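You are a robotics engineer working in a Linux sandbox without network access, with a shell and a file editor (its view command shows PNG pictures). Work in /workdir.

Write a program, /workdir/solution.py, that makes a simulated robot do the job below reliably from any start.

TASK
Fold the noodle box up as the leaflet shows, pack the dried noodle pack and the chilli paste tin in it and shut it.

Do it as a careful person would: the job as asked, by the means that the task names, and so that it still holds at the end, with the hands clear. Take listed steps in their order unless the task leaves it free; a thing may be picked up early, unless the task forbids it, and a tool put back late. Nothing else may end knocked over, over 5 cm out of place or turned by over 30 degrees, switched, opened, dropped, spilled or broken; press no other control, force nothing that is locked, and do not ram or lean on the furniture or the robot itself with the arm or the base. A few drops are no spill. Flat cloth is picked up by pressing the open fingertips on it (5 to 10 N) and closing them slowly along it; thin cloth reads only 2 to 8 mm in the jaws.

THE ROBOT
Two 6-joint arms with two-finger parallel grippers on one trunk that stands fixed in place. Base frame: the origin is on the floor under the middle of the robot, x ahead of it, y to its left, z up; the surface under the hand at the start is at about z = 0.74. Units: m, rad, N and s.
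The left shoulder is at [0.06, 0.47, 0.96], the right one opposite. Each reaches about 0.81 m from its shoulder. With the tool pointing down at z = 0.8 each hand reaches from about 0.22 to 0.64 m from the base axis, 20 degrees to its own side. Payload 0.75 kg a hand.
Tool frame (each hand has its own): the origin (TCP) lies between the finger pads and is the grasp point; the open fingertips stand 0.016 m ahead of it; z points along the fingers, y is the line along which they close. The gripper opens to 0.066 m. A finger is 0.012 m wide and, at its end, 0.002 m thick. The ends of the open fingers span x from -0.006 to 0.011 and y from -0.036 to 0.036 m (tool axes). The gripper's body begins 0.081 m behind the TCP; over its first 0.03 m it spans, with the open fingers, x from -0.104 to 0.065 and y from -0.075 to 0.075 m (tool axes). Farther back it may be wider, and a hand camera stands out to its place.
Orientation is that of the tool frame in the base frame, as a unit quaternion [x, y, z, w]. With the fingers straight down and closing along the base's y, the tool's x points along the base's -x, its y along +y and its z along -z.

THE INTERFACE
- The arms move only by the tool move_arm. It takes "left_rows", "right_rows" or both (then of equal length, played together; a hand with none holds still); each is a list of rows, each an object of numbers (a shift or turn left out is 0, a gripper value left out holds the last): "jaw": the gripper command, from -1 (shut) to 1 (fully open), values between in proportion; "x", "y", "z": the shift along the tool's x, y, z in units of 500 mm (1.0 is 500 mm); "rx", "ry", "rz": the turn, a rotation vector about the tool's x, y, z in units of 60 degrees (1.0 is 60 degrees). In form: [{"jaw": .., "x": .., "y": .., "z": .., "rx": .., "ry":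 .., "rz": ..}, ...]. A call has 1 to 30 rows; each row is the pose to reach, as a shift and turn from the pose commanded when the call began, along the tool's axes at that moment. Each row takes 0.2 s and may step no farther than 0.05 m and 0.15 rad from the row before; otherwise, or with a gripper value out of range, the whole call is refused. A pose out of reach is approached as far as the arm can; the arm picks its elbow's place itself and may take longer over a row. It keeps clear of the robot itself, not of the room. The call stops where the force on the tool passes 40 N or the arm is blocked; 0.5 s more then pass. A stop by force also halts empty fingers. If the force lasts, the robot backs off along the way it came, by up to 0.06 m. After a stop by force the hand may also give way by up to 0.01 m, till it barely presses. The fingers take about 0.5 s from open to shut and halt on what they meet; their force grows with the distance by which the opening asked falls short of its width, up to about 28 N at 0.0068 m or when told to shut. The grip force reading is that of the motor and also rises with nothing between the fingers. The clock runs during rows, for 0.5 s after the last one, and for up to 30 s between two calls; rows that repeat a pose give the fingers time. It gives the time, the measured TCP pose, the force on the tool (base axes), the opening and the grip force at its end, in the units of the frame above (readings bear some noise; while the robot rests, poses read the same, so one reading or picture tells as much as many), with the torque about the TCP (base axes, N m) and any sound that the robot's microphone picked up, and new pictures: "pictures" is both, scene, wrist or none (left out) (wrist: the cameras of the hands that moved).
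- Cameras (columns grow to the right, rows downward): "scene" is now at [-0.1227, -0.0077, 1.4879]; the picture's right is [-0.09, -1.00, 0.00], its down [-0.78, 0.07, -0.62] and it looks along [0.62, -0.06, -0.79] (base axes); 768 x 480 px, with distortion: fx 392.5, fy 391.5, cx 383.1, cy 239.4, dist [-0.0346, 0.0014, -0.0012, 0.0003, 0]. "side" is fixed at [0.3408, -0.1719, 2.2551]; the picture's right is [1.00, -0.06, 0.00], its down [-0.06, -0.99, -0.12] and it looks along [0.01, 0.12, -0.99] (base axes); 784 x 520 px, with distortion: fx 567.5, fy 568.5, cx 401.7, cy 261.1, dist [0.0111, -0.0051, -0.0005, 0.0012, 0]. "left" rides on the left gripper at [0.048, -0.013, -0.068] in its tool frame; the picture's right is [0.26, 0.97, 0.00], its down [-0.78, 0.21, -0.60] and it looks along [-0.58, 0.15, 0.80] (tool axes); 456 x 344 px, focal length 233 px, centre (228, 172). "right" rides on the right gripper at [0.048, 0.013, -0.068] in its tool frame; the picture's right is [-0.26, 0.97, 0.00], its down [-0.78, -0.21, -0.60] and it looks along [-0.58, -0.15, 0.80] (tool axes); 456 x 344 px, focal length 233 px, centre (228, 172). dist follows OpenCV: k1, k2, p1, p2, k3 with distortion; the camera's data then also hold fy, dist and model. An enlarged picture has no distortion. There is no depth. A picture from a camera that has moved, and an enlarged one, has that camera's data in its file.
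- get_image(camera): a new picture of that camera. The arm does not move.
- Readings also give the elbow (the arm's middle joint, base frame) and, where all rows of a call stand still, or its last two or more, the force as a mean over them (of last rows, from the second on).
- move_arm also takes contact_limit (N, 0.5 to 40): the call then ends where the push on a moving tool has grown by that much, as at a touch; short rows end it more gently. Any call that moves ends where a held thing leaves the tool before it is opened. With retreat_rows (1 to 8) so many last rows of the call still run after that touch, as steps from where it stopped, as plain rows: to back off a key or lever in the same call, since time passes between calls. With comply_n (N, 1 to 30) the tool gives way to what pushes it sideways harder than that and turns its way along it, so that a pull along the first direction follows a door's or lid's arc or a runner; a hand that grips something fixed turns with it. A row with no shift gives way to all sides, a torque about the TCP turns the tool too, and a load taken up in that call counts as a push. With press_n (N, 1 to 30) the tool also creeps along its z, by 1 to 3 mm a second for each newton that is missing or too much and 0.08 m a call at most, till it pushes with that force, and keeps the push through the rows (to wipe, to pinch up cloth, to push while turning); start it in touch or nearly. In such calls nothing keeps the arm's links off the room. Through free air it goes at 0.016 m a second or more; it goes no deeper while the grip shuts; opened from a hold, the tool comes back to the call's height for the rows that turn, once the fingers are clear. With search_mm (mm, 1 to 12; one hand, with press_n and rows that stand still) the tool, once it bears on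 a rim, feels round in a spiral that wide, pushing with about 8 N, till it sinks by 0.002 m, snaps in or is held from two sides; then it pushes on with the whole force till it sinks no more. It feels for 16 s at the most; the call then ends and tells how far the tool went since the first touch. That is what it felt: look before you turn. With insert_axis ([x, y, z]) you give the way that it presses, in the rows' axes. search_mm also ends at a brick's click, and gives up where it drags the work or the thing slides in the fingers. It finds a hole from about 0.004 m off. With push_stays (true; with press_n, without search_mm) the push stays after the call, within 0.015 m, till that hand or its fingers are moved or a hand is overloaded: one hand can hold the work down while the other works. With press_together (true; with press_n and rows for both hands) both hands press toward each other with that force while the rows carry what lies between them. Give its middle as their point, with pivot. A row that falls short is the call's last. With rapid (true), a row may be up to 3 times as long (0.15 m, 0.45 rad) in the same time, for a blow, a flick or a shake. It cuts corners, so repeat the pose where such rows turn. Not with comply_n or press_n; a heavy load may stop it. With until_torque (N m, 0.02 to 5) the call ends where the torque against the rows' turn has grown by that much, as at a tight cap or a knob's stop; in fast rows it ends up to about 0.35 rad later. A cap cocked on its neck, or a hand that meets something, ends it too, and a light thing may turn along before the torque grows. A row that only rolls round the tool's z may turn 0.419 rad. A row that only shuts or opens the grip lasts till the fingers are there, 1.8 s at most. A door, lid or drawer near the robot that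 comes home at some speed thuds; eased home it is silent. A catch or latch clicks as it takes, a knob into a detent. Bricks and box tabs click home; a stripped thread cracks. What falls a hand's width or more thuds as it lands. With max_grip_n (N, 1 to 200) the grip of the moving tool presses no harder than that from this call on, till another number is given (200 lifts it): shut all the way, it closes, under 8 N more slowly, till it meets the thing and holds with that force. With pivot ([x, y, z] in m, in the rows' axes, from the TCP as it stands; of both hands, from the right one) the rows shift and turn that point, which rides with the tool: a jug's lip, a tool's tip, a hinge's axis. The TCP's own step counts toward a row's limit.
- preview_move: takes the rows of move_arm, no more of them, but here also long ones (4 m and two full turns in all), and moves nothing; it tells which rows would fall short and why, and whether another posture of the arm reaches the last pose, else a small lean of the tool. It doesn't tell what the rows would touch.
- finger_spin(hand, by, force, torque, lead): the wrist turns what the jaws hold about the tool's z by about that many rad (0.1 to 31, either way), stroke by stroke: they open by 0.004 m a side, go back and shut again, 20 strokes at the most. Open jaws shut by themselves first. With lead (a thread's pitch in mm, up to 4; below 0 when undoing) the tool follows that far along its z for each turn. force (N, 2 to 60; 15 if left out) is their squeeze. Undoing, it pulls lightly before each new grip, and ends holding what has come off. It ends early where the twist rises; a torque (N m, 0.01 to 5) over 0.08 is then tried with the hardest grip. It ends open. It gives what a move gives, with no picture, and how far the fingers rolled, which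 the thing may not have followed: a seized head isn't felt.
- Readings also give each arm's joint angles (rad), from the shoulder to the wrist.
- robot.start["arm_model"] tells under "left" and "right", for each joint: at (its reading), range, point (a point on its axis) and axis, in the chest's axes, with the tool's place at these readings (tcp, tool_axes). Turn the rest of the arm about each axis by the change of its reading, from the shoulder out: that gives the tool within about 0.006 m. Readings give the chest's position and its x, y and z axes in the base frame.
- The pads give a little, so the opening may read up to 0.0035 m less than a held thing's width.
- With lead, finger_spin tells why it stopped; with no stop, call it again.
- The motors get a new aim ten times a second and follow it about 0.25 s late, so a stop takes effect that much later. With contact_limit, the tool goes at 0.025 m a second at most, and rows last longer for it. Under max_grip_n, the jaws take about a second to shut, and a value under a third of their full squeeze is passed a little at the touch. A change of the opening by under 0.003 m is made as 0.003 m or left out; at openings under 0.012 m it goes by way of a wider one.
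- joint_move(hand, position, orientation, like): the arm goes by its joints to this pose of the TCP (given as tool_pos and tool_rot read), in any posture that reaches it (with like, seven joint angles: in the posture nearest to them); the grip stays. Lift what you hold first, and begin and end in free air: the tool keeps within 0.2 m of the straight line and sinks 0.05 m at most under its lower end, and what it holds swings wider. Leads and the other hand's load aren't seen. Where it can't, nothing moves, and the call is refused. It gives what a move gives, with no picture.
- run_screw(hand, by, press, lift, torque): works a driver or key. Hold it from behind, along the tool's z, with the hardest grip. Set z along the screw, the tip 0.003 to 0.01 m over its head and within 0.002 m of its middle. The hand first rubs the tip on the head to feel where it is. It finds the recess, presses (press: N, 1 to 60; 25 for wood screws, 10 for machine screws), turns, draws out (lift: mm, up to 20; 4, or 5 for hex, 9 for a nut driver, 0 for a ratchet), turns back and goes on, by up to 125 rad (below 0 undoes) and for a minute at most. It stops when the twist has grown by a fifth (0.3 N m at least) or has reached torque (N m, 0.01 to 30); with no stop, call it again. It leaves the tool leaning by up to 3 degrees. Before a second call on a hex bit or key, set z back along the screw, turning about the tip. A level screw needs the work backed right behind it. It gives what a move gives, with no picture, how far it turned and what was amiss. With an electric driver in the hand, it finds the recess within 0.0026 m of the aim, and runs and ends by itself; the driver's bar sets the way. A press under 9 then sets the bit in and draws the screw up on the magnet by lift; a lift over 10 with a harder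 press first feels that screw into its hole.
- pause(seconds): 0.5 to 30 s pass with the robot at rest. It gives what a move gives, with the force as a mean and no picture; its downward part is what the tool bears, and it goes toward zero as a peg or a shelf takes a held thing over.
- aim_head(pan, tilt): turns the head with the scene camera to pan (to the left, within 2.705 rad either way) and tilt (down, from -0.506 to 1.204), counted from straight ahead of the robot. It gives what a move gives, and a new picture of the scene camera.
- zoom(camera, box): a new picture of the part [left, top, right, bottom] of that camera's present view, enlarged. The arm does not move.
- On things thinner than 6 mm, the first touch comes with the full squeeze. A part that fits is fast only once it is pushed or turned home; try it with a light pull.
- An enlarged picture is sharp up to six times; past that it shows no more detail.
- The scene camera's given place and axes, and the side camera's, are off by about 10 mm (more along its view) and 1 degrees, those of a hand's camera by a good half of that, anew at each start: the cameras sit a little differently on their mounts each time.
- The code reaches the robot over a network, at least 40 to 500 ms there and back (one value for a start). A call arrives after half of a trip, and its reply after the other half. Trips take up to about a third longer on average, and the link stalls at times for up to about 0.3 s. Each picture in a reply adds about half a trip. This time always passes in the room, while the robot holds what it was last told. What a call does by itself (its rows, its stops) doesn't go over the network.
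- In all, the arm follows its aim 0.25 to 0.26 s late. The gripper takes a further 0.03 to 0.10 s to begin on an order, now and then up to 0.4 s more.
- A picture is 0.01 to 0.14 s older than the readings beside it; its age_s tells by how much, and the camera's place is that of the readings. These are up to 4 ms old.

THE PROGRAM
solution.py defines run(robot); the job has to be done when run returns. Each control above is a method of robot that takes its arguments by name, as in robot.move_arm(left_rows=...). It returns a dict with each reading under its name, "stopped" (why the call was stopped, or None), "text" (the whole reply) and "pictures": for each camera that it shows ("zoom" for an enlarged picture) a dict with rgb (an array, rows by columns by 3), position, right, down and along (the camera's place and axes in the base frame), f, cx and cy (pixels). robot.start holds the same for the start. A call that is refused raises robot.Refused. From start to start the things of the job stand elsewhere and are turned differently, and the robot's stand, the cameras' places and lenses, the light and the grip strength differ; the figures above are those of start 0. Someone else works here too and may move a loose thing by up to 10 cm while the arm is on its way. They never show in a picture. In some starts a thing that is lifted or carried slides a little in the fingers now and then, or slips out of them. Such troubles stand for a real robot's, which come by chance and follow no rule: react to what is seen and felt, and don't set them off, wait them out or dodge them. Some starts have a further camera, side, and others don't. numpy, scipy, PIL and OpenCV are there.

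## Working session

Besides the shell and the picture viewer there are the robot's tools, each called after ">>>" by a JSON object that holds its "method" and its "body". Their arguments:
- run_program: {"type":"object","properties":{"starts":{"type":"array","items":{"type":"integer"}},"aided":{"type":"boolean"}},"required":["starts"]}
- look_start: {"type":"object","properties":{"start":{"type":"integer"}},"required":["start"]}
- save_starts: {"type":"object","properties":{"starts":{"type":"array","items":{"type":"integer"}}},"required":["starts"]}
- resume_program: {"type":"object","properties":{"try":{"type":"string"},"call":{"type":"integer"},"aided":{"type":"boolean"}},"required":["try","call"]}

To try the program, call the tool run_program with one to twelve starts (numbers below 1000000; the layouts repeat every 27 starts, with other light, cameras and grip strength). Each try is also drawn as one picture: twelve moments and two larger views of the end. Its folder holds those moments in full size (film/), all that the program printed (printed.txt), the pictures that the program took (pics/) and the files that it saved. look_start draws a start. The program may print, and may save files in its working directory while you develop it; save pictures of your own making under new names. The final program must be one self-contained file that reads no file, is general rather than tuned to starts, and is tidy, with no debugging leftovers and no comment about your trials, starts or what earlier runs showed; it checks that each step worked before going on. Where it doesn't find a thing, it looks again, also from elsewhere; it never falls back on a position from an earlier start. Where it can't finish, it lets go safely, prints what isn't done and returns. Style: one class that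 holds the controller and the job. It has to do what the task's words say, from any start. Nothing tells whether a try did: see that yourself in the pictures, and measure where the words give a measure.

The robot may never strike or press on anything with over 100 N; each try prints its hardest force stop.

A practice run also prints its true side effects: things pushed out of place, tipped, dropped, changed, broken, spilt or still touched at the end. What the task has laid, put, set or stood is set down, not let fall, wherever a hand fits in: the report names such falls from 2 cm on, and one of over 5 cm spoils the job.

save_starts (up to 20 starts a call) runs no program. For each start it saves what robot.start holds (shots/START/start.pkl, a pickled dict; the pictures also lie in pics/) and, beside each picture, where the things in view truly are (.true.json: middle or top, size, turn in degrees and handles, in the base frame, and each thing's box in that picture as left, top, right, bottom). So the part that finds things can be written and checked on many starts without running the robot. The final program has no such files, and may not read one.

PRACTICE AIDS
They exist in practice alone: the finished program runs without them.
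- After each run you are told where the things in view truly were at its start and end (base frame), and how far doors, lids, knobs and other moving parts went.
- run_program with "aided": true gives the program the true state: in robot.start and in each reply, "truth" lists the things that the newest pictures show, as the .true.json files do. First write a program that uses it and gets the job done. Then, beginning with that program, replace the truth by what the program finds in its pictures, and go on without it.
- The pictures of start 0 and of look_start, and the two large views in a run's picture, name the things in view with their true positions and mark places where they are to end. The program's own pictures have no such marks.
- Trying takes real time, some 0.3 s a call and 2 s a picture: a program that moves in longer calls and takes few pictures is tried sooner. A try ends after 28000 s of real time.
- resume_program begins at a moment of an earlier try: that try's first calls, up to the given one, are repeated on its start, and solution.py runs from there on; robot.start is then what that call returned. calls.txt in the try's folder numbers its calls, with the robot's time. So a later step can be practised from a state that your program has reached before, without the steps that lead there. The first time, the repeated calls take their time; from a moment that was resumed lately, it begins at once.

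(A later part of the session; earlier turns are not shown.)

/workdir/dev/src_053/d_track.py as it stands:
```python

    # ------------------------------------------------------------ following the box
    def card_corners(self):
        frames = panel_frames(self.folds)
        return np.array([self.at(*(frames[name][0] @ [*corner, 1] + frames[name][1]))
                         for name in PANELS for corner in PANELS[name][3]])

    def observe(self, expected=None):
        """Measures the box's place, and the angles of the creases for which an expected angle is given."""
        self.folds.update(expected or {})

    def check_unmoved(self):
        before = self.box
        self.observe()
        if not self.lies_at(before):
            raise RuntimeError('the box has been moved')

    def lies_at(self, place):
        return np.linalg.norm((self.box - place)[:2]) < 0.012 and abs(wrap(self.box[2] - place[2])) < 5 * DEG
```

```bash
cd /workdir; ls; wc -l src/*.py; cat tools/mk.sh; cat src/a_model.py
```

```text
__pycache__
dev
pics
runs
shots
solution.py
src
start0
tmp
tools
  247 src/a_model.py
  186 src/b_view.py
  359 src/c_move.py
   79 src/d_track.py
  687 src/e_job.py
  103 src/z_dev.py
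 1661 total
#!/bin/bash
# mk.sh final | mk.sh 'dict(options)' [state.pkl] [extra.py]
cd /workdir; cat src/a_model.py src/b_view.py src/c_move.py src/d_track.py src/e_job.py > tmp/job.py; cp tmp/job.py solution.py
if [ "$1" != final ]; then
  cat src/z_dev.py >> solution.py; echo "OPTIONS=$1" >> solution.py
  if [ -n "$2" ]; then echo "BLOB='$(base64 -w0 $2)'" >> solution.py; else echo "BLOB=None" >> solution.py; fi
  if [ -n "$3" ]; then cat $3 >> solution.py; fi
fi
python3 -m py_compile solution.py
"""Folds a flat noodle box with two arms, packs the noodles and the tin in it and shuts it."""
import re
from contextlib import suppress
from types import SimpleNamespace

import cv2
import numpy as np
from scipy.ndimage import map_coordinates
from scipy.optimize import least_squares
from scipy.spatial.transform import Rotation

DEG = np.pi / 180
MM = 0.001
UP = np.array([0.0, 0.0, 1.0])
TABLE_Z = 0.74
HANDS = ('left', 'right')
SIDE = {'left': 1, 'right': -1}
OPEN = 66.0                                   # mm between the open fingers
LIFT_LEAD = 19.0                              # mm that the soft arm aims beyond a flap's edge

# ---------------------------------------------------------------- the arms
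TIP = np.array([0.0025, 0.0, 0.016])          # fingertips in the tool frame
WRIST_TO_TIP = TIP + [0.0, 0.0, 0.1997]
UPPER_ARM, FOREARM = np.hypot(0.06, 0.3), 0.3
STIFFNESS = np.array([46.0, 260.0, 230.0, 12.0, 60.0, 10.0])        # N m / rad
FRICTION = np.array([1.4, 13.0, 8.0, 3.5, 4.0, 3.5]) * 1e-3         # rad of dead band
SAG = np.array([0.0, 0.040, 0.020, 0.06, 0.035, 0.0])               # rad per metre of lever
HAND_BODY = MM * np.array([(x, y, -92) for x in (-24, 24) for y in (-76, 76)] +
                          [(-104, -26, -110), (-104, 26, -110), (65, -25, -88), (65, 25, -88)])
STAND = (0.195, 0.845)                        # the robot's stand lies behind this x and below this z
# how far off the joints' zeros, the hand camera's mount and the shoulder's seat may be (rad, m)
ARM_SPREAD = np.r_[0.015, 0.012, 0.012, 0.04, 0.03, 0.03, [0.005] * 3, [0.009] * 3, 0.004, 0.004, 0.002, 0.007, 0.007, 0.001]
HEAD_SPREAD = np.r_[[0.01] * 3, [0.02] * 3]


def rot(axis, angle):
    """Rotation matrix about a unit axis."""
    x, y, z = axis
    k = np.array([[0, -z, y], [z, 0, -x], [-y, x, 0]], float)
    return np.eye(3) + np.sin(angle) * k + (1 - np.cos(angle)) * k @ k


def rot_x(angle):
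    return rot((1, 0, 0), angle)


def rot_y(angle):
    return rot((0, 1, 0), angle)


def rot_z(angle):
    return rot((0, 0, 1), angle)


def from_vector(vector):
    angle = np.linalg.norm(vector)
    return rot(np.asarray(vector) / angle, angle) if angle > 1e-12 else np.eye(3)


def to_vector(matrix):
    return Rotation.from_matrix(matrix).as_rotvec()


def unit(vector):
    vector = np.asarray(vector, float)
    return vector / np.linalg.norm(vector, axis=-1, keepdims=True)


def shifted(origin, axes, error):
    """A pose moved by the first three numbers of error and turned by the last three."""
    return origin + error[:3], from_vector(error[3:]) @ axes


def wrap(angle):
    return (angle + np.pi) % (2 * np.pi) - np.pi


def attitude(heading, tilt, spin):
    """Tool pointing down, leant by tilt so that it points toward heading; its -x faces spin (degrees)."""
    across = (np.sin(heading * DEG), -np.cos(heading * DEG), 0)
    return rot(across, tilt * DEG) @ rot_z(spin * DEG) @ np.diag([-1.0, 1.0, -1.0])


def on_table(place, height=0.0):
    """The point that lies height mm over the table at this place."""
    return np.array([place[0], place[1], TABLE_Z + height * MM])


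def in_open_hand(points):
    """Whether any of these points (tool axes, from the fingertips) lies in the wedge that the open fingers sweep."""
    x, y, z = points.T / MM
    return np.any((z < 0) & (abs(x) < 10 - 0.15 * z) & (abs(y) < np.minimum(37 - 0.4 * z, 80)))


def shoulder(hand):
    return np.array([0.06, 0.47 * SIDE[hand], 0.96])


def forward(hand, q):
    """Fingertip position, tool axes and position Jacobian at these joint angles."""
    m = -SIDE[hand]
    waist = rot_z(m * q[0])
    upper = waist @ rot_y(q[1])
    elbow = shoulder(hand) + upper @ [0.06, 0, 0.3]
    fore = upper @ rot_y(q[2] - np.pi / 2)
    wrist = elbow + fore[:, 0] * FOREARM
    rolled = fore @ rot_x(m * q[3])
    bent = rolled @ rot_y(q[4])
    axes = bent @ rot_x(m * q[5]) @ rot_y(np.pi / 2)
    tip = wrist + axes @ WRIST_TO_TIP
    joints = np.array([m * UP, waist[:, 1], waist[:, 1], m * fore[:, 0], rolled[:, 1], m * bent[:, 0]])
    points = np.array([shoulder(hand), shoulder(hand), elbow, wrist, wrist, wrist])
    return tip, axes, np.cross(joints, tip - points).T


def inverse(hand, tip, axes):
    """Joint angles (elbow up, wrist bent down) for a fingertip pose, and the stretch of the arm."""
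    m = -SIDE[hand]
    d = tip - axes @ WRIST_TO_TIP - shoulder(hand)
    out, stretch = np.hypot(d[0], d[1]), np.linalg.norm(d)
    heading = np.arctan2(d[1], d[0])
    cosine = (UPPER_ARM ** 2 + stretch ** 2 - FOREARM ** 2) / (2 * UPPER_ARM * stretch)
    rise = np.arctan2(d[2], out) + np.arccos(np.clip(cosine, -1, 1))
    lean = np.arctan2(0.3, 0.06) - rise
    pitch = -np.arctan2(d[2] - UPPER_ARM * np.sin(rise), out - UPPER_ARM * np.cos(rise))
    w = (rot_z(heading) @ rot_y(pitch)).T @ axes @ rot_y(-np.pi / 2)
    return np.array([m * heading, lean, pitch - lean + np.pi / 2, m * np.arctan2(w[1, 0], -w[2, 0]),
                     np.arccos(np.clip(w[0, 0], -1, 1)), m * np.arctan2(w[0, 1], w[0, 2])]), stretch


def true_pose(hand, q, error):
    """Where the fingertips of an arm with these errors are when its joints read q."""
    tip, axes, _ = forward(hand, q + error[:6])
    seat, lean = shifted(shoulder(hand), np.eye(3), error[12:])
    return seat + lean @ (tip - shoulder(hand)), lean @ axes


def joints_for(hand, tip, axes, error):
    """What the joints of an arm with these errors read when its fingertips are at this pose."""
    seat, lean = shifted(shoulder(hand), np.eye(3), error[12:])
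    return inverse(hand, shoulder(hand) + (tip - seat) @ lean, lean.T @ axes)[0] - error[:6]


# ---------------------------------------------------------------- the blank (mm; x across, y toward the lid)
def mirrored(half):
    return half + [(-x, y) for x, y in half[::-1]]


def flipped(outline):
    return [(-x, y) for x, y in outline[::-1]]


SIDE_WALL = [(91, -58.8), (153, -58.8), (153, 58.8), (91, 58.8)]
FRONT_EAR = [(93.5, -114), (141.5, -114), (151.5, -94.5), (151.5, -58.8), (93.5, -58.8)]
BACK_EAR = [(97.5, 58.8), (151, 58.8), (147, 94.5), (120.5, 94.5)]
# name: parent, a point of the crease, the crease's axis, outline (anticlockwise)
PANELS = {
    'floor': (None, None, None, mirrored([(91, -61.2), (91, 61.2)])),
    'side+': ('floor', (91, 0), (0, -1, 0), SIDE_WALL),
    'side-': ('floor', (-91, 0), (0, 1, 0), flipped(SIDE_WALL)),
    'front ear+': ('side+', (0, -58.8), (-1, 0, 0), FRONT_EAR),
    'front ear-': ('side-', (0, -58.8), (-1, 0, 0), flipped(FRONT_EAR)),
    'back ear+': ('side+', (0, 58.8), (1, 0, 0), BACK_EAR),
    'back ear-': ('side-', (0, 58.8), (1, 0, 0), flipped(BACK_EAR)),
    'front': ('floor', (0, -61.2), (-1, 0, 0), mirrored([(91, -123.3), (91, -61.2)])),
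    'top': ('front', (0, -123.3), (-1, 0, 0), mirrored([(89, -131.2), (89, -123.3)])),
    'inner': ('top', (0, -131.2), (-1, 0, 0), mirrored([(85.5, -191.7), (89, -131.2)])),
    'back': ('floor', (0, 61.2), (1, 0, 0), mirrored([(91, 61.2), (91, 125.4)])),
    'lid': ('back', (0, 125.4), (1, 0, 0), mirrored([(91, 125.4), (91, 242.5)])),
    'tongue': ('lid', (0, 242.5), (1, 0, 0), mirrored([(22, 242.5), (22, 256.5), (14, 268.3)])),
}
OUTLINE = mirrored([(33, -191.7), (34, -194), (66, -194), (67, -191.7), (85.5, -191.7), (89, -131.2), (89, -123.3),
                    (91, -123.3), (91, -114), (141.5, -114), (151.5, -94.5), (151.5, -58.8), (153, -58.8), (153, 58.8),
                    (151, 58.8), (147, 94.5), (120.5, 94.5), (97.5, 58.8), (91, 58.8), (91, 242.5), (22, 242.5),
                    (22, 256.5), (14, 268.3)])
SLOTS = [[(x0, y0), (x0, y1), (x1, y1), (x1, y0)]
         for x0, x1, y0, y1 in ((32, 69, -55.7, -51.7), (-69, -32, -55.7, -51.7), (-25, 25, -130, -124.7))]
LOCKED = {'side+': 89, 'side-': 89, 'front ear+': 91, 'front ear-': 91, 'front': 89, 'top': 87, 'inner': 94}
UPRIGHT_BACK = {'back': 90, 'back ear+': 91, 'back ear-': 91}
CARD = 2 * MM
RIM = 65.0                                    # height of the folded walls
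SIDES_ASIDE, PACKING_ASIDE = 80, 25           # how far toward the front hand the box lies for these steps


def panel(kind, side):
    return kind + ('+' if side > 0 else '-')


def edge_samples(outlines, spacing=5):
    """Points (m) along the edges of outlines, and the normals that point away from the card."""
    points, normals = [], []
    for outline in outlines:
        corners = np.array(outline, float)
        for a, b in zip(corners, np.roll(corners, -1, axis=0)):
            length = np.linalg.norm(b - a)
            if length > 10:
                along = (b - a) / length
                for s in np.linspace(3, length - 3, max(2, int(length / spacing))):
                    points.append([*(a + along * s) * MM, 0])
                    normals.append([along[1], -along[0], 0])
    return np.array(points), np.array(normals)


def inside(corners, points):
    """Which points lie in a convex polygon."""
    sides, offsets = np.roll(corners, -1, axis=0) - corners, points[:, None] - corners
    cross = sides[:, 0] * offsets[..., 1] - sides[:, 1] * offsets[..., 0]
    return (cross > 0).all(1) | (cross < 0).all(1)


FLAT_POINTS, FLAT_NORMALS = edge_samples([OUTLINE] + SLOTS)
EDGE_POINTS, EDGE_NORMALS = edge_samples([outline for *_, outline in PANELS.values()])
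EDGE_PANEL = np.repeat(range(len(PANELS)), [len(edge_samples([outline])[0]) for *_, outline in PANELS.values()])
EDGE_IS_CUT = ~np.any([inside(np.array(outline, float), (EDGE_POINTS / MM + EDGE_NORMALS)[:, :2])
                       for *_, outline in PANELS.values()], axis=0)


def panel_frames(folds):
    """The turn and shift (mm, box frame) of each panel when its creases stand at these angles (degrees)."""
    frames = {'floor': (np.eye(3), np.zeros(3))}
    for name, (parent, crease, axis, _) in PANELS.items():
        if parent:
            turn, hinge = rot(axis, folds[name] * DEG), np.array([*crease, 1.0])
            frames[name] = frames[parent][0] @ turn, frames[parent][0] @ (hinge - turn @ hinge) + frames[parent][1]
    return frames


def edge_points(poses, offset=0.0):
    """The points along the edges of panels at these poses, moved by an offset in each panel's own axes."""
    axes, origins = (np.array(part)[EDGE_PANEL] for part in zip(*poses.values()))
    return np.einsum('nij,nj->ni', axes, EDGE_POINTS + offset + CARD / 2 * UP) + origins


def corners_of(name, axes, origin):
    """The corners of a panel at this pose."""
    return np.array([[x * MM, y * MM, CARD / 2] for x, y in PANELS[name][3]]) @ axes.T + origin


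# ---------------------------------------------------------------- the goods (mm)
# tint: weights of red, green and blue whose sum passes 1 on its coloured patch; patch: that part's sides and depth;
# turns: the headings that it may be gripped by; place and headings: how it lies in the box;
# entry: how far behind and above its place it comes down, clear of the walls, before it is slid up to one
PACK = SimpleNamespace(name='dried noodle pack', size=(145, 46, 19), tint=(-10, 10, 0), patch=(84, 46, 19),
                       turns=(0, 180), place=(0, 32), headings=(0, 180), entry=(-7, 8))
TIN = SimpleNamespace(name='chilli paste tin', size=(54, 54, 17), tint=(4.2, -8.4, 4.2), patch=(54, 54, 5),
                      turns=range(0, 360, 15), place=(24, -28), headings=(90, 270), entry=(14, 32))
GRIP_HEIGHT = 6.0
```

```bash
cd /workdir; cat src/b_view.py
```

```text
# ---------------------------------------------------------------- pictures
EDGE_BIAS = 0.33                              # pixels by which the card's colour ends short of its edge
GLARE = 0.025                                 # width of the pale band that a lamp makes across a glossy label


def warmth_of(colours):
    """How much redder than blue the colours are: high on card, low on the table."""
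    return (colours[..., 0] - colours[..., 2]) / (colours.sum(-1) + 20)


def layers_of(rgb):
    """A picture smoothed, its warmth, its log brightness and where the robot's own dark parts hide things."""
    image = cv2.GaussianBlur(rgb.astype(np.float32), (0, 0), 0.8)
    value, warmth = image.max(-1), warmth_of(image)
    dark = ((value < 0.5 * np.percentile(value, 85)) & (warmth < 0.14)).astype(np.uint8)
    return dict(image=image, warmth=warmth, light=np.log(image.sum(-1) + 20),
                hidden=cv2.dilate(cv2.morphologyEx(dark, cv2.MORPH_OPEN, np.ones((3, 3))), np.ones((7, 7))))


def make_view(picture):
    """A picture with its lens and its camera's place."""
    u, _, v = np.linalg.svd(np.array([picture['right'], picture['down'], picture['along']], float).T)
    return SimpleNamespace(**layers_of(picture['rgb']), hand=None,
                           origin=np.array(picture['position'], float), axes=u @ v, dist=picture.get('dist'),
                           focal=np.array([picture['f'], picture.get('fy', picture['f'])]),
                           centre=np.array([picture['cx'], picture['cy']]) - 0.5)


def project(view, points, place=None):
    """The pixels of points, seen from the view's own place or from another (origin, axes)."""
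    origin, axes = place or (view.origin, view.axes)
    d = (points - origin) @ axes
    xy = d[..., :2] / np.maximum(d[..., 2:], 1e-3)
    if view.dist is not None:
        k1, k2, p1, p2, k3 = view.dist
        x, y = xy[..., 0], xy[..., 1]
        r2 = np.minimum(x * x + y * y, 3.0)
        gain = 1 + r2 * (k1 + r2 * (k2 + r2 * k3))
        xy = np.stack([x * gain + 2 * p1 * x * y + p2 * (r2 + 2 * x * x),
                       y * gain + p1 * (r2 + 2 * y * y) + 2 * p2 * x * y], -1)
    return xy * view.focal + view.centre


def sample(image, pixels, outside=0.0, order=1):
    return map_coordinates(image, [pixels[..., 1], pixels[..., 0]], order=order, cval=outside)


def plan_of(view, z, step, area=(0.1, 0.85, -0.75, 0.75)):
    """The picture laid onto a level plane: the colour and the place of each cell."""
    x, y = np.meshgrid(np.arange(area[0], area[1], step), np.arange(area[2], area[3], step), indexing='ij')
    places = np.stack([x, y, np.full_like(x, z)], -1)
    pixels = project(view, places).astype(np.float32)
    return cv2.remap(view.image, pixels[..., 0], pixels[..., 1], cv2.INTER_LINEAR), places


def table_colour(view):
    """The colour of the bare table: the median of the less warm half of what is lit in the middle of it."""
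    colours = plan_of(view, TABLE_Z, 0.01, (0.3, 0.6, -0.55, 0.55))[0].reshape(-1, 3)
    value = colours.max(1)
    colours = colours[value >= 0.6 * np.percentile(value[value > 0], 80)]
    return np.median(colours[warmth_of(colours) <= np.median(warmth_of(colours))], axis=0)


def search_card(view, shapes):
    """Matches shapes (for each turn, polygons on the table) to the card-coloured area; returns the best place and match."""
    step = 0.005
    colours, places = plan_of(view, TABLE_Z, step)
    value, table = colours.max(-1), table_colour(view)
    evidence = np.clip((warmth_of(colours) - warmth_of(table) - 0.07) / 0.04, -1, 1) * (value > 0.5 * table.max())
    best = (None, -1.0)
    for yaw, polygons in shapes.items():
        shape = np.zeros((131, 131), np.uint8)
        for corners in polygons:
            cv2.fillPoly(shape, [np.round((corners[:, ::-1] / step + 65) * 16).astype(np.int32)], 1, shift=4)
        kernel = 2.0 * shape - cv2.dilate(shape, np.ones((11, 11)))
        match = cv2.filter2D(evidence.astype(np.float32), -1, kernel / np.abs(kernel).sum(),
                             borderType=cv2.BORDER_CONSTANT)
        cell = np.unravel_index(match.argmax(), match.shape)
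        if match[cell] > best[1]:
            best = (np.array([*places[cell][:2], yaw]), match[cell])
    return best


def turn_onto_flat(view, place, white):
    """The camera's place, turned so that the flat blank covers the card colour in its picture best."""
    evidence = np.clip((view.warmth - warmth_of(white) - 0.07) / 0.04, -1, 1) * (1 - view.hidden)
    points, normals = edge_samples([OUTLINE], 12)
    offsets = np.array([-12, -4, 4, 12]) * MM
    points = points + offsets[:, None, None] * normals
    turn = np.zeros(3)
    for step in (2.5 * DEG, 0.8 * DEG):
        turns = turn + step * np.mgrid[-3:4, -3:4, -3:4].reshape(3, -1).T
        scores = [-np.sign(offsets) @ sample(evidence, project(view, points, (place[0], from_vector(t) @ place[1]))).sum(1)
                  for t in turns]
        turn = turns[np.argmax(scores)]
    return place[0], from_vector(turn) @ place[1]


def find_rims(view, pixels, normal, radius):
    """Where the card's colour ends within radius of each pixel, along its outward normal, and whether it does."""
    shifts = np.arange(-radius, radius + 0.1, 0.25)
    line = pixels[:, None] + shifts[:, None] * normal[:, None]
    fall = sample(view.warmth, line - 0.7 * normal[:, None]) - sample(view.warmth, line + 0.7 * normal[:, None])
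    fall[sample(view.hidden, line, 1, 0) > 0] = 0
    return pixels + (shifts[fall.argmax(1)] + EDGE_BIAS)[:, None] * normal, fall.max(1) > 0.015


def sight_flat(view, place, reach):
    """Measures a camera's place over the flat blank (in its frame) from edges that lie within reach pixels.

    Returns the place and a matrix that weighs deviations from it, or None."""
    facing = ((place[0] - FLAT_POINTS) * FLAT_NORMALS).sum(1) > 0
    points, along = FLAT_POINTS + np.outer(~facing, UP) * CARD, np.cross(UP, FLAT_NORMALS)
    error = np.zeros(6)
    for radius in np.maximum(reach * np.array([1, 0.7, 0.45, 0.25, 0.0]), 3):
        pixels = project(view, points, shifted(*place, error))
        tangent = project(view, points + along * MM, shifted(*place, error)) - pixels
        normal = unit(np.stack([-tangent[:, 1], tangent[:, 0]], 1) + 1e-9)
        found, good = find_rims(view, pixels, normal, radius)
        if good.sum() < 60:
            return None

        def misses(e):
            return ((project(view, points[good], shifted(*place, e)) - found[good]) * normal[good]).sum(1)

        fit = least_squares(lambda e: np.r_[misses(e), e[:3] / 0.005, e[3:] / 0.05], error, loss='cauchy',
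                            f_scale=max(radius / 5, 0.7), max_nfev=15)
        error = fit.x
    if np.mean(np.abs(misses(error)) < 1.5) < 0.75:
        return None
    doubt = 0.3 * np.linalg.inv(fit.jac.T @ fit.jac) + np.diag(np.repeat([0.0004, 0.0012], 3) ** 2)
    return shifted(*place, error), np.linalg.inv(np.linalg.cholesky(doubt))


def card_edges(view, poses):
    """The edges that panels at these poses show in a view. Rims are those with no card behind them."""
    points = edge_points(poses)
    pixels = project(view, points)
    along, out, thick = (project(view, edge_points(poses, way * MM)) - pixels
                         for way in (np.cross(UP, EDGE_NORMALS), EDGE_NORMALS, UP))
    normal = unit(np.stack([-along[:, 1], along[:, 0]], 1) + 1e-9)
    normal *= np.sign((normal * out).sum(1, keepdims=True))
    scale = view.focal[0] * MM / np.linalg.norm(points.mean(0) - view.origin)
    seen, rim = sample(view.hidden, pixels, 1, 0) == 0, np.ones(len(points), bool)
    for name, (turn, origin) in poses.items():
        corners = project(view, corners_of(name, turn, origin))
        depth = CARD / 2 - (points - origin) @ turn[:, 2]
        seen &= ~(inside(corners, pixels) & (depth * np.sign((view.origin - origin) @ turn[:, 2]) > CARD / 4))
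        rim &= ~(inside(corners, pixels + 0.7 * scale * normal) | inside(corners, pixels + 4 * scale * normal))
    spread = np.abs((normal * thick).sum(1, keepdims=True)) * normal * rim[:, None]
    return SimpleNamespace(pixels=pixels + spread, normal=normal, scale=scale, rim=seen & rim,
                           ridge=seen & ~rim & EDGE_IS_CUT, length=np.linalg.norm(along, axis=1) / scale)


def edge_evidence(view, edges):
    """How well each edge shows: rims as an end of the card's colour, cut edges over card as a bright line."""
    def across(layer, distance):
        return sample(layer, edges.pixels + distance * edges.normal)

    fall = across(view.warmth, -1.3) - across(view.warmth, 0.7)
    ridge = across(view.light, 0) - (across(view.light, -2.5 * edges.scale) + across(view.light, 2.5 * edges.scale)) / 2
    return edges.length * (edges.rim * (np.tanh(np.maximum(fall, 0) / 0.06) - 0.5) +
                           edges.ridge * (np.tanh(np.maximum(ridge, 0) / 0.1) - 0.3))


def spot_item(view, item, z, area, white):
    """Finds the item's coloured patch on a level plane; returns its (x, y, turn), or None."""
    step = max(MM, (area[1] - area[0]) / 300)
    colours, places = plan_of(view, z, step, area)
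    colours = colours * white.mean() / white
    tint = colours @ item.tint / (colours.sum(-1) + 20) * (colours[..., :2].max(-1) > 0.9 * colours[..., 2])
    glare = cv2.getStructuringElement(cv2.MORPH_ELLIPSE, (2 * int(GLARE / 2 / step) + 1,) * 2)
    near = cv2.dilate(cv2.morphologyEx(np.uint8(tint > 1), cv2.MORPH_OPEN, np.ones((3, 3))), glare, iterations=2)
    mask = cv2.morphologyEx(near * (tint > 0.4), cv2.MORPH_CLOSE, glare)
    found = []
    for contour in cv2.findContours(mask, cv2.RETR_EXTERNAL, cv2.CHAIN_APPROX_NONE)[0]:
        points = places[contour[:, 0, 1], contour[:, 0, 0], :2] / MM
        middle, sides, turn = cv2.minAreaRect(points.astype(np.float32))
        turn, sides = turn + 90 * (sides[1] > sides[0]), np.sort(sides)[::-1] + step / MM
        ratio = sides / item.patch[:2]
        filled = cv2.contourArea(cv2.convexHull(contour)) * (step / MM) ** 2 / sides.prod()
        if ratio.min() > 0.35 and ratio.max() < 1.6 and filled > 0.45:
            found.append((np.abs(np.log(ratio)).sum(), middle[0] * MM, middle[1] * MM, turn * DEG * (item is PACK)))
    return np.array(min(found)[1:]) if found else None
```

```bash
cd /workdir; cat src/c_move.py; cat src/d_track.py
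```

```text
class NoodleBoxJob:
    """The controller and the job. A step that goes wrong raises RuntimeError and is tried again."""

    def __init__(self, robot):
        self.robot = robot
        self.reading = robot.start
        self.arm_error = {h: np.zeros(len(ARM_SPREAD)) for h in HANDS}
        self.head_error = np.zeros(6)
        self.scene = self.gaze = self.found_at = None
        self.white = {}
        self.aim, self.sent, self.slack, self.push = {}, {}, {}, {}
        self.jaw = {h: 1.0 for h in HANDS}
        for hand in HANDS:
            self.take_over(hand)
        self.box = np.zeros(3)
        self.folds = {name: 0.0 for name in PANELS if name != 'floor'}
        self.mirror = 1
        self.front_hand, self.back_hand = HANDS
        self.clicks = 0

    # ------------------------------------------------------------ moving
    def read_pose(self, hand):
        axes = Rotation.from_quat(self.reading[hand + '_tool_rot']).as_matrix()
        return np.array(self.reading[hand + '_tool_pos']) + axes @ TIP, axes

    def joints(self, hand):
        return inverse(hand, *self.read_pose(hand))[0]

    def pose(self, hand):
        """Where the fingertips truly are."""
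        return true_pose(hand, self.joints(hand), self.arm_error[hand])

    def opening(self, hand):
        return self.reading[hand + '_grip_width'] / MM

    def slacken(self, hand):
        """Aims at where the hand is, so that its joints rest in their friction and press on nothing."""
        self.aim[hand], self.slack[hand], self.push[hand] = self.pose(hand), np.zeros(6), np.zeros(3)

    def take_over(self, hand):
        """Starts from where the hand is; at rest the robot holds it there against its weight."""
        self.slacken(hand)
        self.sent[hand] = self.command_for(hand, *self.aim[hand], np.zeros(3))

    def call(self, control, **arguments):
        try:
            reply = getattr(self.robot, control)(**arguments)
        except self.robot.Refused as refusal:
            for hand in HANDS:
                self.take_over(hand)
            raise RuntimeError(f'the robot refused {control}: {refusal}') from refusal
        if 'left_tool_pos' in reply:
            self.reading = reply
        self.clicks += sum(line.count('click') for line in re.findall(r'heard:.*', reply['text']))
        return reply

    def command_for(self, hand, tip, axes, push, ease=1.0):
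        """The pose to command so that the soft, rubbing arm comes to this pose and pushes with this force.

        With ease below 1 a joint takes up only that share of its dead band in one row."""
        q = inverse(hand, tip, axes)[0]
        jacobian = forward(hand, q)[2]
        moved = 10 * (q - inverse(hand, *self.aim[hand])[0]) + 2 * jacobian.T @ (push - self.push[hand]) / STIFFNESS
        moved = np.clip(moved, -2 * ease * FRICTION, 2 * ease * FRICTION)
        self.slack[hand] = np.clip(self.slack[hand] + moved, -FRICTION, FRICTION)
        self.aim[hand], self.push[hand] = (tip, axes), push
        lead = self.slack[hand] + SAG * jacobian[2] + jacobian.T @ push / STIFFNESS
        return forward(hand, joints_for(hand, tip, axes, self.arm_error[hand]) + lead)[:2]

    def steps_along(self, hand, way, step=0.03, turn=0.11):
        """Splits waypoints (dicts of at, axes, gap, push, rows, ease) into steps of one row each."""
        (tip, axes), push, steps = self.aim[hand], self.push[hand], []
        for point in way:
            to_tip, to_axes = np.array(point.get('at', tip), float), point.get('axes', axes)
            to_push = np.array(point.get('push', push), float)
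            roll = inverse(hand, to_tip, to_axes)[0][5] - inverse(hand, tip, axes)[0][5]
            roll *= -SIDE[hand] * (abs(roll) > 1.5)          # a long roll goes the way that the wrist allows
            swing = to_vector(axes.T @ to_axes @ rot_z(-roll))
            count = int(np.ceil(max(np.linalg.norm(to_tip - tip) / step, np.linalg.norm(swing + roll * UP) / turn,
                                    point.get('rows', 1)) - 1e-6))
            for s in np.arange(1, count + 1) / count:
                steps.append((point.get('gap'), tip + (to_tip - tip) * s, axes @ from_vector(swing * s) @ rot_z(roll * s),
                              push + (to_push - push) * s, point.get('ease', 1.0)))
            tip, axes, push = to_tip, to_axes, to_push
        return steps

    def move(self, ways, carrying=False, **options):
        """Plays waypoints for one or both hands.

        Card that shifts between the fingers may end a call as a lost load would; the move then goes on."""
        steps = {h: self.steps_along(h, way) for h, way in ways.items()}
        goals = []
        for i in range(max(len(own) for own in steps.values())):
            goals.append({})
            for hand, own in steps.items():
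                gap, *pose = own[min(i, len(own) - 1)]
                self.jaw[hand] = self.jaw[hand] if gap is None else min(2 * gap / OPEN - 1, 1.0)
                goals[-1][hand] = (*self.command_for(hand, *pose), self.jaw[hand])
        for _ in range(5):
            why, goals = self.play(goals, options)
            if not why:
                return
            if carrying or 'left the tool' not in why:
                break
            idle = {h: (*self.sent[h], self.jaw[h]) for h in HANDS if h not in goals[0]}
            goals = [{**idle, **goal} for goal in [goals[0]] + goals]
            for hand in HANDS:
                q = self.joints(hand)
                self.sent[hand] = forward(hand, q + SAG * forward(hand, q)[2][2])[:2]
        for hand in HANDS:
            self.take_over(hand)
        raise RuntimeError('a move was stopped: ' + str(self.reading['stopped']))

    def play(self, goals, options):
        """Sends commanded poses as rows that keep to the step limits; returns why it stopped, and the poses left."""
        poses, last = [], self.sent
        for goal in goals:
            swing = {h: to_vector(last[h][1].T @ goal[h][1]) for h in goal}
            parts = int(np.ceil(max(max(np.linalg.norm(goal[h][0] - last[h][0]) / 0.046,
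                                        np.linalg.norm(swing[h]) / 0.145, 1) for h in goal)))
            poses += [{h: (last[h][0] + (goal[h][0] - last[h][0]) * s, last[h][1] @ from_vector(swing[h] * s), goal[h][2])
                       for h in goal} for s in np.arange(1, parts + 1) / parts]
            last = goal
        for first in range(0, len(poses), 30):
            rows = {h + '_rows': self.rows_for(h, [pose[h] for pose in poses[first:first + 30]]) for h in poses[0]}
            reply = self.call('move_arm', **rows, **options)
            if reply['stopped']:
                row = re.search(r'stopped in row (\d+)', reply['text'])
                return reply['text'], poses[min(first + (int(row[1]) - 1 if row else 29), len(poses) - 1):]
        return None, []

    def rows_for(self, hand, poses):
        start, start_axes = self.sent[hand]
        rows = []
        for tip, axes, jaw in poses:
            shift = start_axes.T @ ((tip - axes @ TIP) - (start - start_axes @ TIP)) / 0.5
            turn = to_vector(start_axes.T @ axes) / (60 * DEG)
            rows.append(dict(zip(('x', 'y', 'z', 'rx', 'ry', 'rz', 'jaw'), map(float, (*shift, *turn, jaw)))))
        self.sent[hand] = poses[-1][:2]
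        return rows

    def jump(self, hand, tip, axes):
        """Goes to a pose in free air by the joints, which also fixes the arm's posture and commanded pose."""
        tip, axes = self.sent[hand] = self.command_for(hand, tip, axes, np.zeros(3))
        like = np.insert(inverse(hand, tip, axes)[0], 2, 0.0)
        self.call('joint_move', hand=hand, position=(tip - axes @ TIP).tolist(),
                  orientation=Rotation.from_matrix(axes).as_quat().tolist(), like=like.tolist())

    @staticmethod
    def rest_pose(hand):
        return np.array([0.33, 0.42 * SIDE[hand], 1.0]), attitude(0, 0, -10 * SIDE[hand])

    def rise(self, hand, height):
        """A waypoint straight above the hand's aim, at least height mm over the table."""
        tip = self.aim[hand][0]
        return dict(at=[tip[0], tip[1], max(tip[2], TABLE_Z + height * MM)], push=[0, 0, 0])

    def rest(self, *hands):
        """Takes hands that are clear of the card out of the head camera's way."""
        ways = {h: [dict(zip(('at', 'axes'), self.rest_pose(h)), push=[0, 0, 0])] for h in hands
                if np.linalg.norm(self.aim[h][0] - self.rest_pose(h)[0]) > 0.02}
        if ways:
            self.move(ways)

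    def let_up(self, *hands):
        """Eases fingertips off what they press on and lifts them."""
        self.move({h: [dict(at=self.pose(h)[0], push=[0, 0, -1], rows=3),
                       dict(at=self.pose(h)[0] + 0.01 * UP, push=[0, 0, 0], rows=2),
                       dict(at=self.pose(h)[0] + 0.1 * UP)] for h in hands})

    def withdraw(self):
        """Lets go of whatever the hands hold or press on, and takes them away upward and outward."""
        for hand in sorted(HANDS, key=lambda h: np.linalg.norm(self.push[h])):
            tip, axes = self.pose(hand)
            if np.linalg.norm(tip - self.rest_pose(hand)[0]) > 0.03:
                back = tip - 0.04 * axes[:, 2]
                self.move({hand: [dict(at=tip, axes=axes, push=[0, 0, 0], gap=self.opening(hand) + 10, rows=4),
                                  dict(at=back, rows=4)]}, max_grip_n=200)
                self.move({hand: [self.rise(hand, 130)]})
                self.jump(hand, *self.rest_pose(hand))

    @staticmethod
    def within_reach(hand, tip, axes, reach=0.572):
        """An attitude leant outward as far as need be for the arm to reach this point without straightening."""
        across = unit(np.cross(tip - shoulder(hand), UP))
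        for lean in np.arange(0, 40) * DEG:
            if inverse(hand, tip, rot(across, lean) @ axes)[1] < reach:
                break
        return rot(across, lean) @ axes

    @staticmethod
    def strain(hand, tip, axes):
        """How awkward a pose is for the arm: infinite where it is out of range or meets the robot's stand."""
        q, stretch = inverse(hand, tip, axes)
        body = tip + HAND_BODY @ axes.T
        if (stretch > 0.578 or not 0.2 < q[4] < 2.1 or abs(q[5]) > 2.9
                or np.any((body[:, 0] < STAND[0]) & (body[:, 2] < STAND[1]))
                or np.linalg.norm((body - shoulder(hand))[:, :2], axis=1).min() < 0.1):
            return np.inf
        return 0.1 * q[5] ** 2 + 0.3 * q[3] ** 2 + 2 * max(0.6 - q[4], 0) + 50 * max(stretch - 0.565, 0)

    # ------------------------------------------------------------ the box's frame
    def frame(self, box=None):
        """The box's axes; its x is mirrored where need be, so that it points toward the robot."""
        return rot_z((self.box if box is None else box)[2]) * [self.mirror, 1, 1]

    def at(self, x, y, z=0.0, box=None):
        """A point given in mm in the box's frame (z from the table), in the base frame."""
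        box = self.box if box is None else box
        return on_table(box) + self.frame(box) @ np.array([x, y, z]) * MM

    def local(self, point):
        return (point - self.at(0, 0)) @ self.frame() / MM

    def tool(self, spin, toward_x=0.0, toward_y=0.0):
        """A tool attitude in the box's frame: pointing down, leant toward x and y, its -x facing spin (degrees)."""
        roll, pitch = rot_y(-toward_x * DEG), rot_x(toward_y * DEG)
        lean = pitch @ roll if abs(np.sin(spin * DEG)) < 0.7 else roll @ pitch
        return self.frame() @ lean @ attitude(0, 0, spin) * [1, self.mirror, 1]

    def finger_offset(self, axes, gap, toward):
        """From the middle of the fingertips to the lowest pad corner of the finger that lies toward (x, y)."""
        side = np.sign(axes[:, 1] @ self.frame() @ [*toward, 0])
        return axes @ [np.clip(-axes[2, 0] * 10, -1, 1) * 5.5, side * gap / 2, 0] * MM

    def finger(self, point, axes, gap=OPEN, toward=(0, 0), push=(0, 0, 0), **more):
        """A waypoint for one finger at a point of the box's frame, the jaws gap mm apart."""
        return dict(at=self.at(*point) - self.finger_offset(axes, gap, toward), axes=axes, gap=gap,
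                    push=self.frame() @ push, **more)

    def finger_place(self, hand, gap=OPEN, toward=(0, 0)):
        tip, axes = self.pose(hand)
        return self.local(tip + self.finger_offset(axes, gap, toward))

    # ------------------------------------------------------------ the cameras
    def head_view(self, picture):
        view = make_view(picture)
        view.told = view.origin, view.axes
        view.origin, view.axes = self.camera_place(view)
        return view

    def look_round(self):
        self.scene = self.head_view(self.call('get_image', camera='scene')['pictures']['scene'])
        return self.scene

    def turn_head(self, pan, tilt):
        self.scene = self.head_view(self.call('aim_head', pan=pan, tilt=tilt)['pictures']['scene'])
        return self.scene

    def look_at(self, points, margin):
        """An enlarged picture by the head's camera of these points and a margin (m) round them."""
        size = np.array(self.scene.image.shape[1::-1])
        pixels = project(self.scene, np.atleast_2d(points))
        spare = margin / np.linalg.norm(np.mean(np.atleast_2d(points), 0) - self.scene.origin) * self.scene.focal[0]
        half = np.clip(((np.ptp(pixels, axis=0) / 2 + spare) / size).max(), 1 / 12, 1 / 2) * size
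        middle = np.clip((pixels.min(0) + pixels.max(0)) / 2, half, size - half)
        box = [int(v) for v in (*(middle - half), *(middle + half))]
        return self.head_view(self.call('zoom', camera='scene', box=box)['pictures']['zoom'])

    def hand_view(self, hand):
        view = make_view(self.call('get_image', camera=hand)['pictures'][hand])
        tip, axes = self.read_pose(hand)
        view.hand, view.joints = hand, self.joints(hand)
        view.told = axes.T @ (view.origin - tip), axes.T @ view.axes
        view.origin, view.axes = self.camera_place(view)
        return view

    def camera_place(self, view):
        """Where the camera of a view truly was."""
        if not view.hand:
            return shifted(*view.told, self.head_error)
        tip, axes = true_pose(view.hand, view.joints, self.arm_error[view.hand])
        origin, own_axes = shifted(*view.told, self.arm_error[view.hand][6:12])
        return tip + axes @ origin, axes @ own_axes

    # ------------------------------------------------------------ calibrating on the flat blank
    def over_blank(self, origin, axes):
        """A pose in the frame of the flat blank."""
        return (origin - self.at(0, 0)) @ rot_z(self.box[2]), rot_z(-self.box[2]) @ axes

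    def fit_calibration(self, views, rough):
        """Fits the blank's place and the errors of arms and cameras to the views; returns those that agree with it."""
        sights, start = [], self.box
        for view in views:
            place = self.over_blank(*self.camera_place(view))
            sight = sight_flat(view, turn_onto_flat(view, place, self.white[view.hand]), 16) if rough else sight_flat(view, place, 6)
            sights += [(view, *sight)] if sight else []

        def misses(scaled):
            self.box, self.head_error = start + scaled[:3] * [0.03, 0.03, 0.1], scaled[3:9] * HEAD_SPREAD
            self.arm_error = dict(zip(HANDS, scaled[9:].reshape(2, -1) * ARM_SPREAD))
            out = [scaled]
            for view, (seen_origin, seen_axes), weight in sights:
                origin, axes = self.over_blank(*self.camera_place(view))
                miss = weight @ np.r_[origin - seen_origin, to_vector(axes @ seen_axes.T)]
                out.append(miss / (1 + miss @ miss / 30) ** 0.3)
            return np.concatenate(out)

        best = least_squares(misses, np.zeros(9 + 2 * len(ARM_SPREAD)), max_nfev=15).x
        sizes = np.linalg.norm(misses(best)[len(best):].reshape(-1, 6), axis=1)
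        self.sizes = sizes
        return [view for (view, *_), size in zip(sights, sizes) if size < 5]

    def viewpoints(self, hand, count):
        """Poses over the blank that differ much in every joint, from which the hand's camera sees much of it."""
        view, random, found = self.hand_view(hand), np.random.default_rng(0), []
        outline = FLAT_POINTS[::4] @ rot_z(self.box[2]).T + self.at(0, 0)
        for _ in range(4000):
            tip = random.uniform([0.28, -0.05, 0.11], [0.5, 0.3, 0.2]) * [1, SIDE[hand], 1] + [0, self.box[1], TABLE_Z]
            axes = attitude(*random.uniform([0, 0, 0], [360, 45, 360]))
            x, y = project(view, outline, (tip + axes @ view.told[0], axes @ view.told[1])).T / view.centre[:, None] - 1
            seen = np.mean((abs(x) < 0.95) & (abs(y) < 0.95) & ((y < -0.35) | (abs(x) < 0.3)))
            q, body = inverse(hand, tip, axes)[0], tip + HAND_BODY @ axes.T
            if seen > 0.35 and self.strain(hand, tip, axes) < 2 and q[4] > 0.35 and body[:, 0].max() < 0.57:
                found.append((q, tip, axes))
        if len(found) < count:
            raise RuntimeError('the blank lies out of reach')
        joints = np.array([q for q, _, _ in found])
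        joints, chosen = joints / joints.std(0), [0]
        while len(chosen) < count:
            chosen.append(np.linalg.norm(joints[:, None] - joints[chosen], axis=2).min(1).argmax())
        return [found[i][1:] for i in sorted(chosen, key=lambda i: joints[i, 5])]

    def find_blank(self):
        """Looks for the flat blank, straight ahead first, then to either side."""
        for self.gaze in ((0, 0.95), (0.4, 0.9), (-0.4, 0.9), (0, 0.7)):
            self.turn_head(*self.gaze)
            if self.search_box(180) > 0.45:
                self.white[None] = table_colour(self.scene)
                return
        raise RuntimeError('the flat blank is nowhere to be seen')

    def calibrate(self):
        """Finds the blank, and from its edges in all three cameras where the hands and cameras truly are."""
        for hand in HANDS:
            self.jump(hand, *self.rest_pose(hand))
        self.find_blank()
        outline = np.array([self.at(*corner) for corner in OUTLINE])
        views = [self.look_at(outline, 0.03)]
        for hand in HANDS:
            for pose in self.viewpoints(hand, 12):
                self.jump(hand, *pose)
                self.call('pause', seconds=0.5)
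                views.append(self.hand_view(hand))
            self.white[hand] = np.median([table_colour(view) for view in views if view.hand == hand], axis=0)
            self.jump(hand, *self.rest_pose(hand))
        views.append(self.look_at(outline, 0.03))
        self.fit_calibration(views, rough=True)
        agreed = [view.hand for view in self.fit_calibration(views, rough=False)]
        if agreed.count(None) < 2 or min(agreed.count(h) for h in HANDS) < 9:
            raise RuntimeError('the views of the blank do not agree')
        for hand in HANDS:
            self.aim[hand] = self.pose(hand)
        self.look_round()
        self.mirror = 1 if np.cos(self.box[2]) < 0 else -1
        self.front_hand, self.back_hand = HANDS[::self.mirror]
        self.found_at = self.box[0]

    # ------------------------------------------------------------ following the box
    def panel_poses(self, box=None):
        return {name: (self.frame(box) @ turn, self.at(*shift, box)) for name, (turn, shift) in panel_frames(self.folds).items()}

    def card_corners(self):
        return np.vstack([corners_of(name, *pose) for name, pose in self.panel_poses().items()])

    def search_box(self, turned):
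        """Looks for the box as it is folded now, anywhere and turned by up to so many degrees; returns the match."""
        eye, shapes = self.scene.origin, {}
        for yaw in self.box[2] + np.arange(-turned, turned, 4) * DEG:
            rays = [corners_of(name, *pose) - eye for name, pose in self.panel_poses([*self.box[:2], yaw]).items()]
            shapes[wrap(yaw)] = [(eye + ray * (TABLE_Z - eye[2]) / ray[:, 2:])[:, :2] - self.box[:2] for ray in rays]
        self.box, match = search_card(self.scene, shapes)
        return match

    def fit_rims(self, view, names, reach):
        """Fits the box's place and the named creases to rims within reach pixels; returns the share of rims met."""
        def nudge(step):
            self.box = self.box + step[:3] * [MM, MM, 0.01]
            self.folds.update({name: self.folds[name] + turn for name, turn in zip(names, step[3:])})
            return project(view, edge_points(self.panel_poses()))

        units = np.eye(3 + len(names))
        for radius in np.maximum(reach * np.array([1, 0.6, 0.3, 0]), 4):
            edges = card_edges(view, self.panel_poses())
            found, good = find_rims(view, edges.pixels, edges.normal, radius)
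            good &= edges.rim
            if good.sum() < 25:
                return 0.0
            slopes = np.array([((nudge(step) - nudge(-step)) * edges.normal).sum(1) for step in units]).T[good]
            misses = ((found - edges.pixels) * edges.normal).sum(1)[good]
            best = least_squares(lambda step: np.r_[slopes @ step - misses, 0.3 * step], 0 * units[0], loss='cauchy',
                                 f_scale=radius / 4).x
            nudge(best)
        return np.sum(np.abs(slopes @ best - misses) < 1 + edges.scale) / edges.rim.sum()

    def fit_fold(self, view, name, expected):
        """Turns a crease of the model to the angle at which the card's edges show best."""
        def score(angle):
            self.folds[name] = angle
            return edge_evidence(view, card_edges(view, self.panel_poses())).sum() - min(abs(angle - expected) / 20, 2)

        best = max([self.folds[name], *np.arange(-3, 110 if 'ear' in name else 97, 1.5)], key=score)
        self.folds[name] = max(best + np.arange(-1, 1.1, 0.5), key=score)

    def measure(self, view, expected):
        """Fits the model to a view; returns the share of its rims that are there."""
        self.folds.update(expected)
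        self.fit_rims(view, expected, 28)
        for name, angle in expected.items():
            self.fit_fold(view, name, angle)
        return self.fit_rims(view, expected, 7)

    def observe(self, expected=None):
        """Measures the box's place, and the angles of the creases for which an expected angle is given."""
        before = self.box, dict(self.folds)
        if not expected:
            expected = {name: self.folds[name] for name in ('back', 'lid') if 5 < self.folds['back'] < 80}
        for _ in range(3):
            self.folds.update(expected)
            self.quality = self.measure(self.look_at(self.card_corners(), 0.04), expected)
            if self.quality > 0.6:
                return
            self.box, self.folds = before[0], {**before[1], **expected}
            self.look_round()
            self.search_box(48)
        self.box, self.folds = before
        raise RuntimeError('the box does not look as it should')

    def check_unmoved(self):
        before = self.box
        self.observe()
        if not self.lies_at(before):
            raise RuntimeError('the box has been moved')

    def lies_at(self, place):
        return np.linalg.norm((self.box - place)[:2]) < 0.012 and abs(wrap(self.box[2] - place[2])) < 5 * DEG
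```

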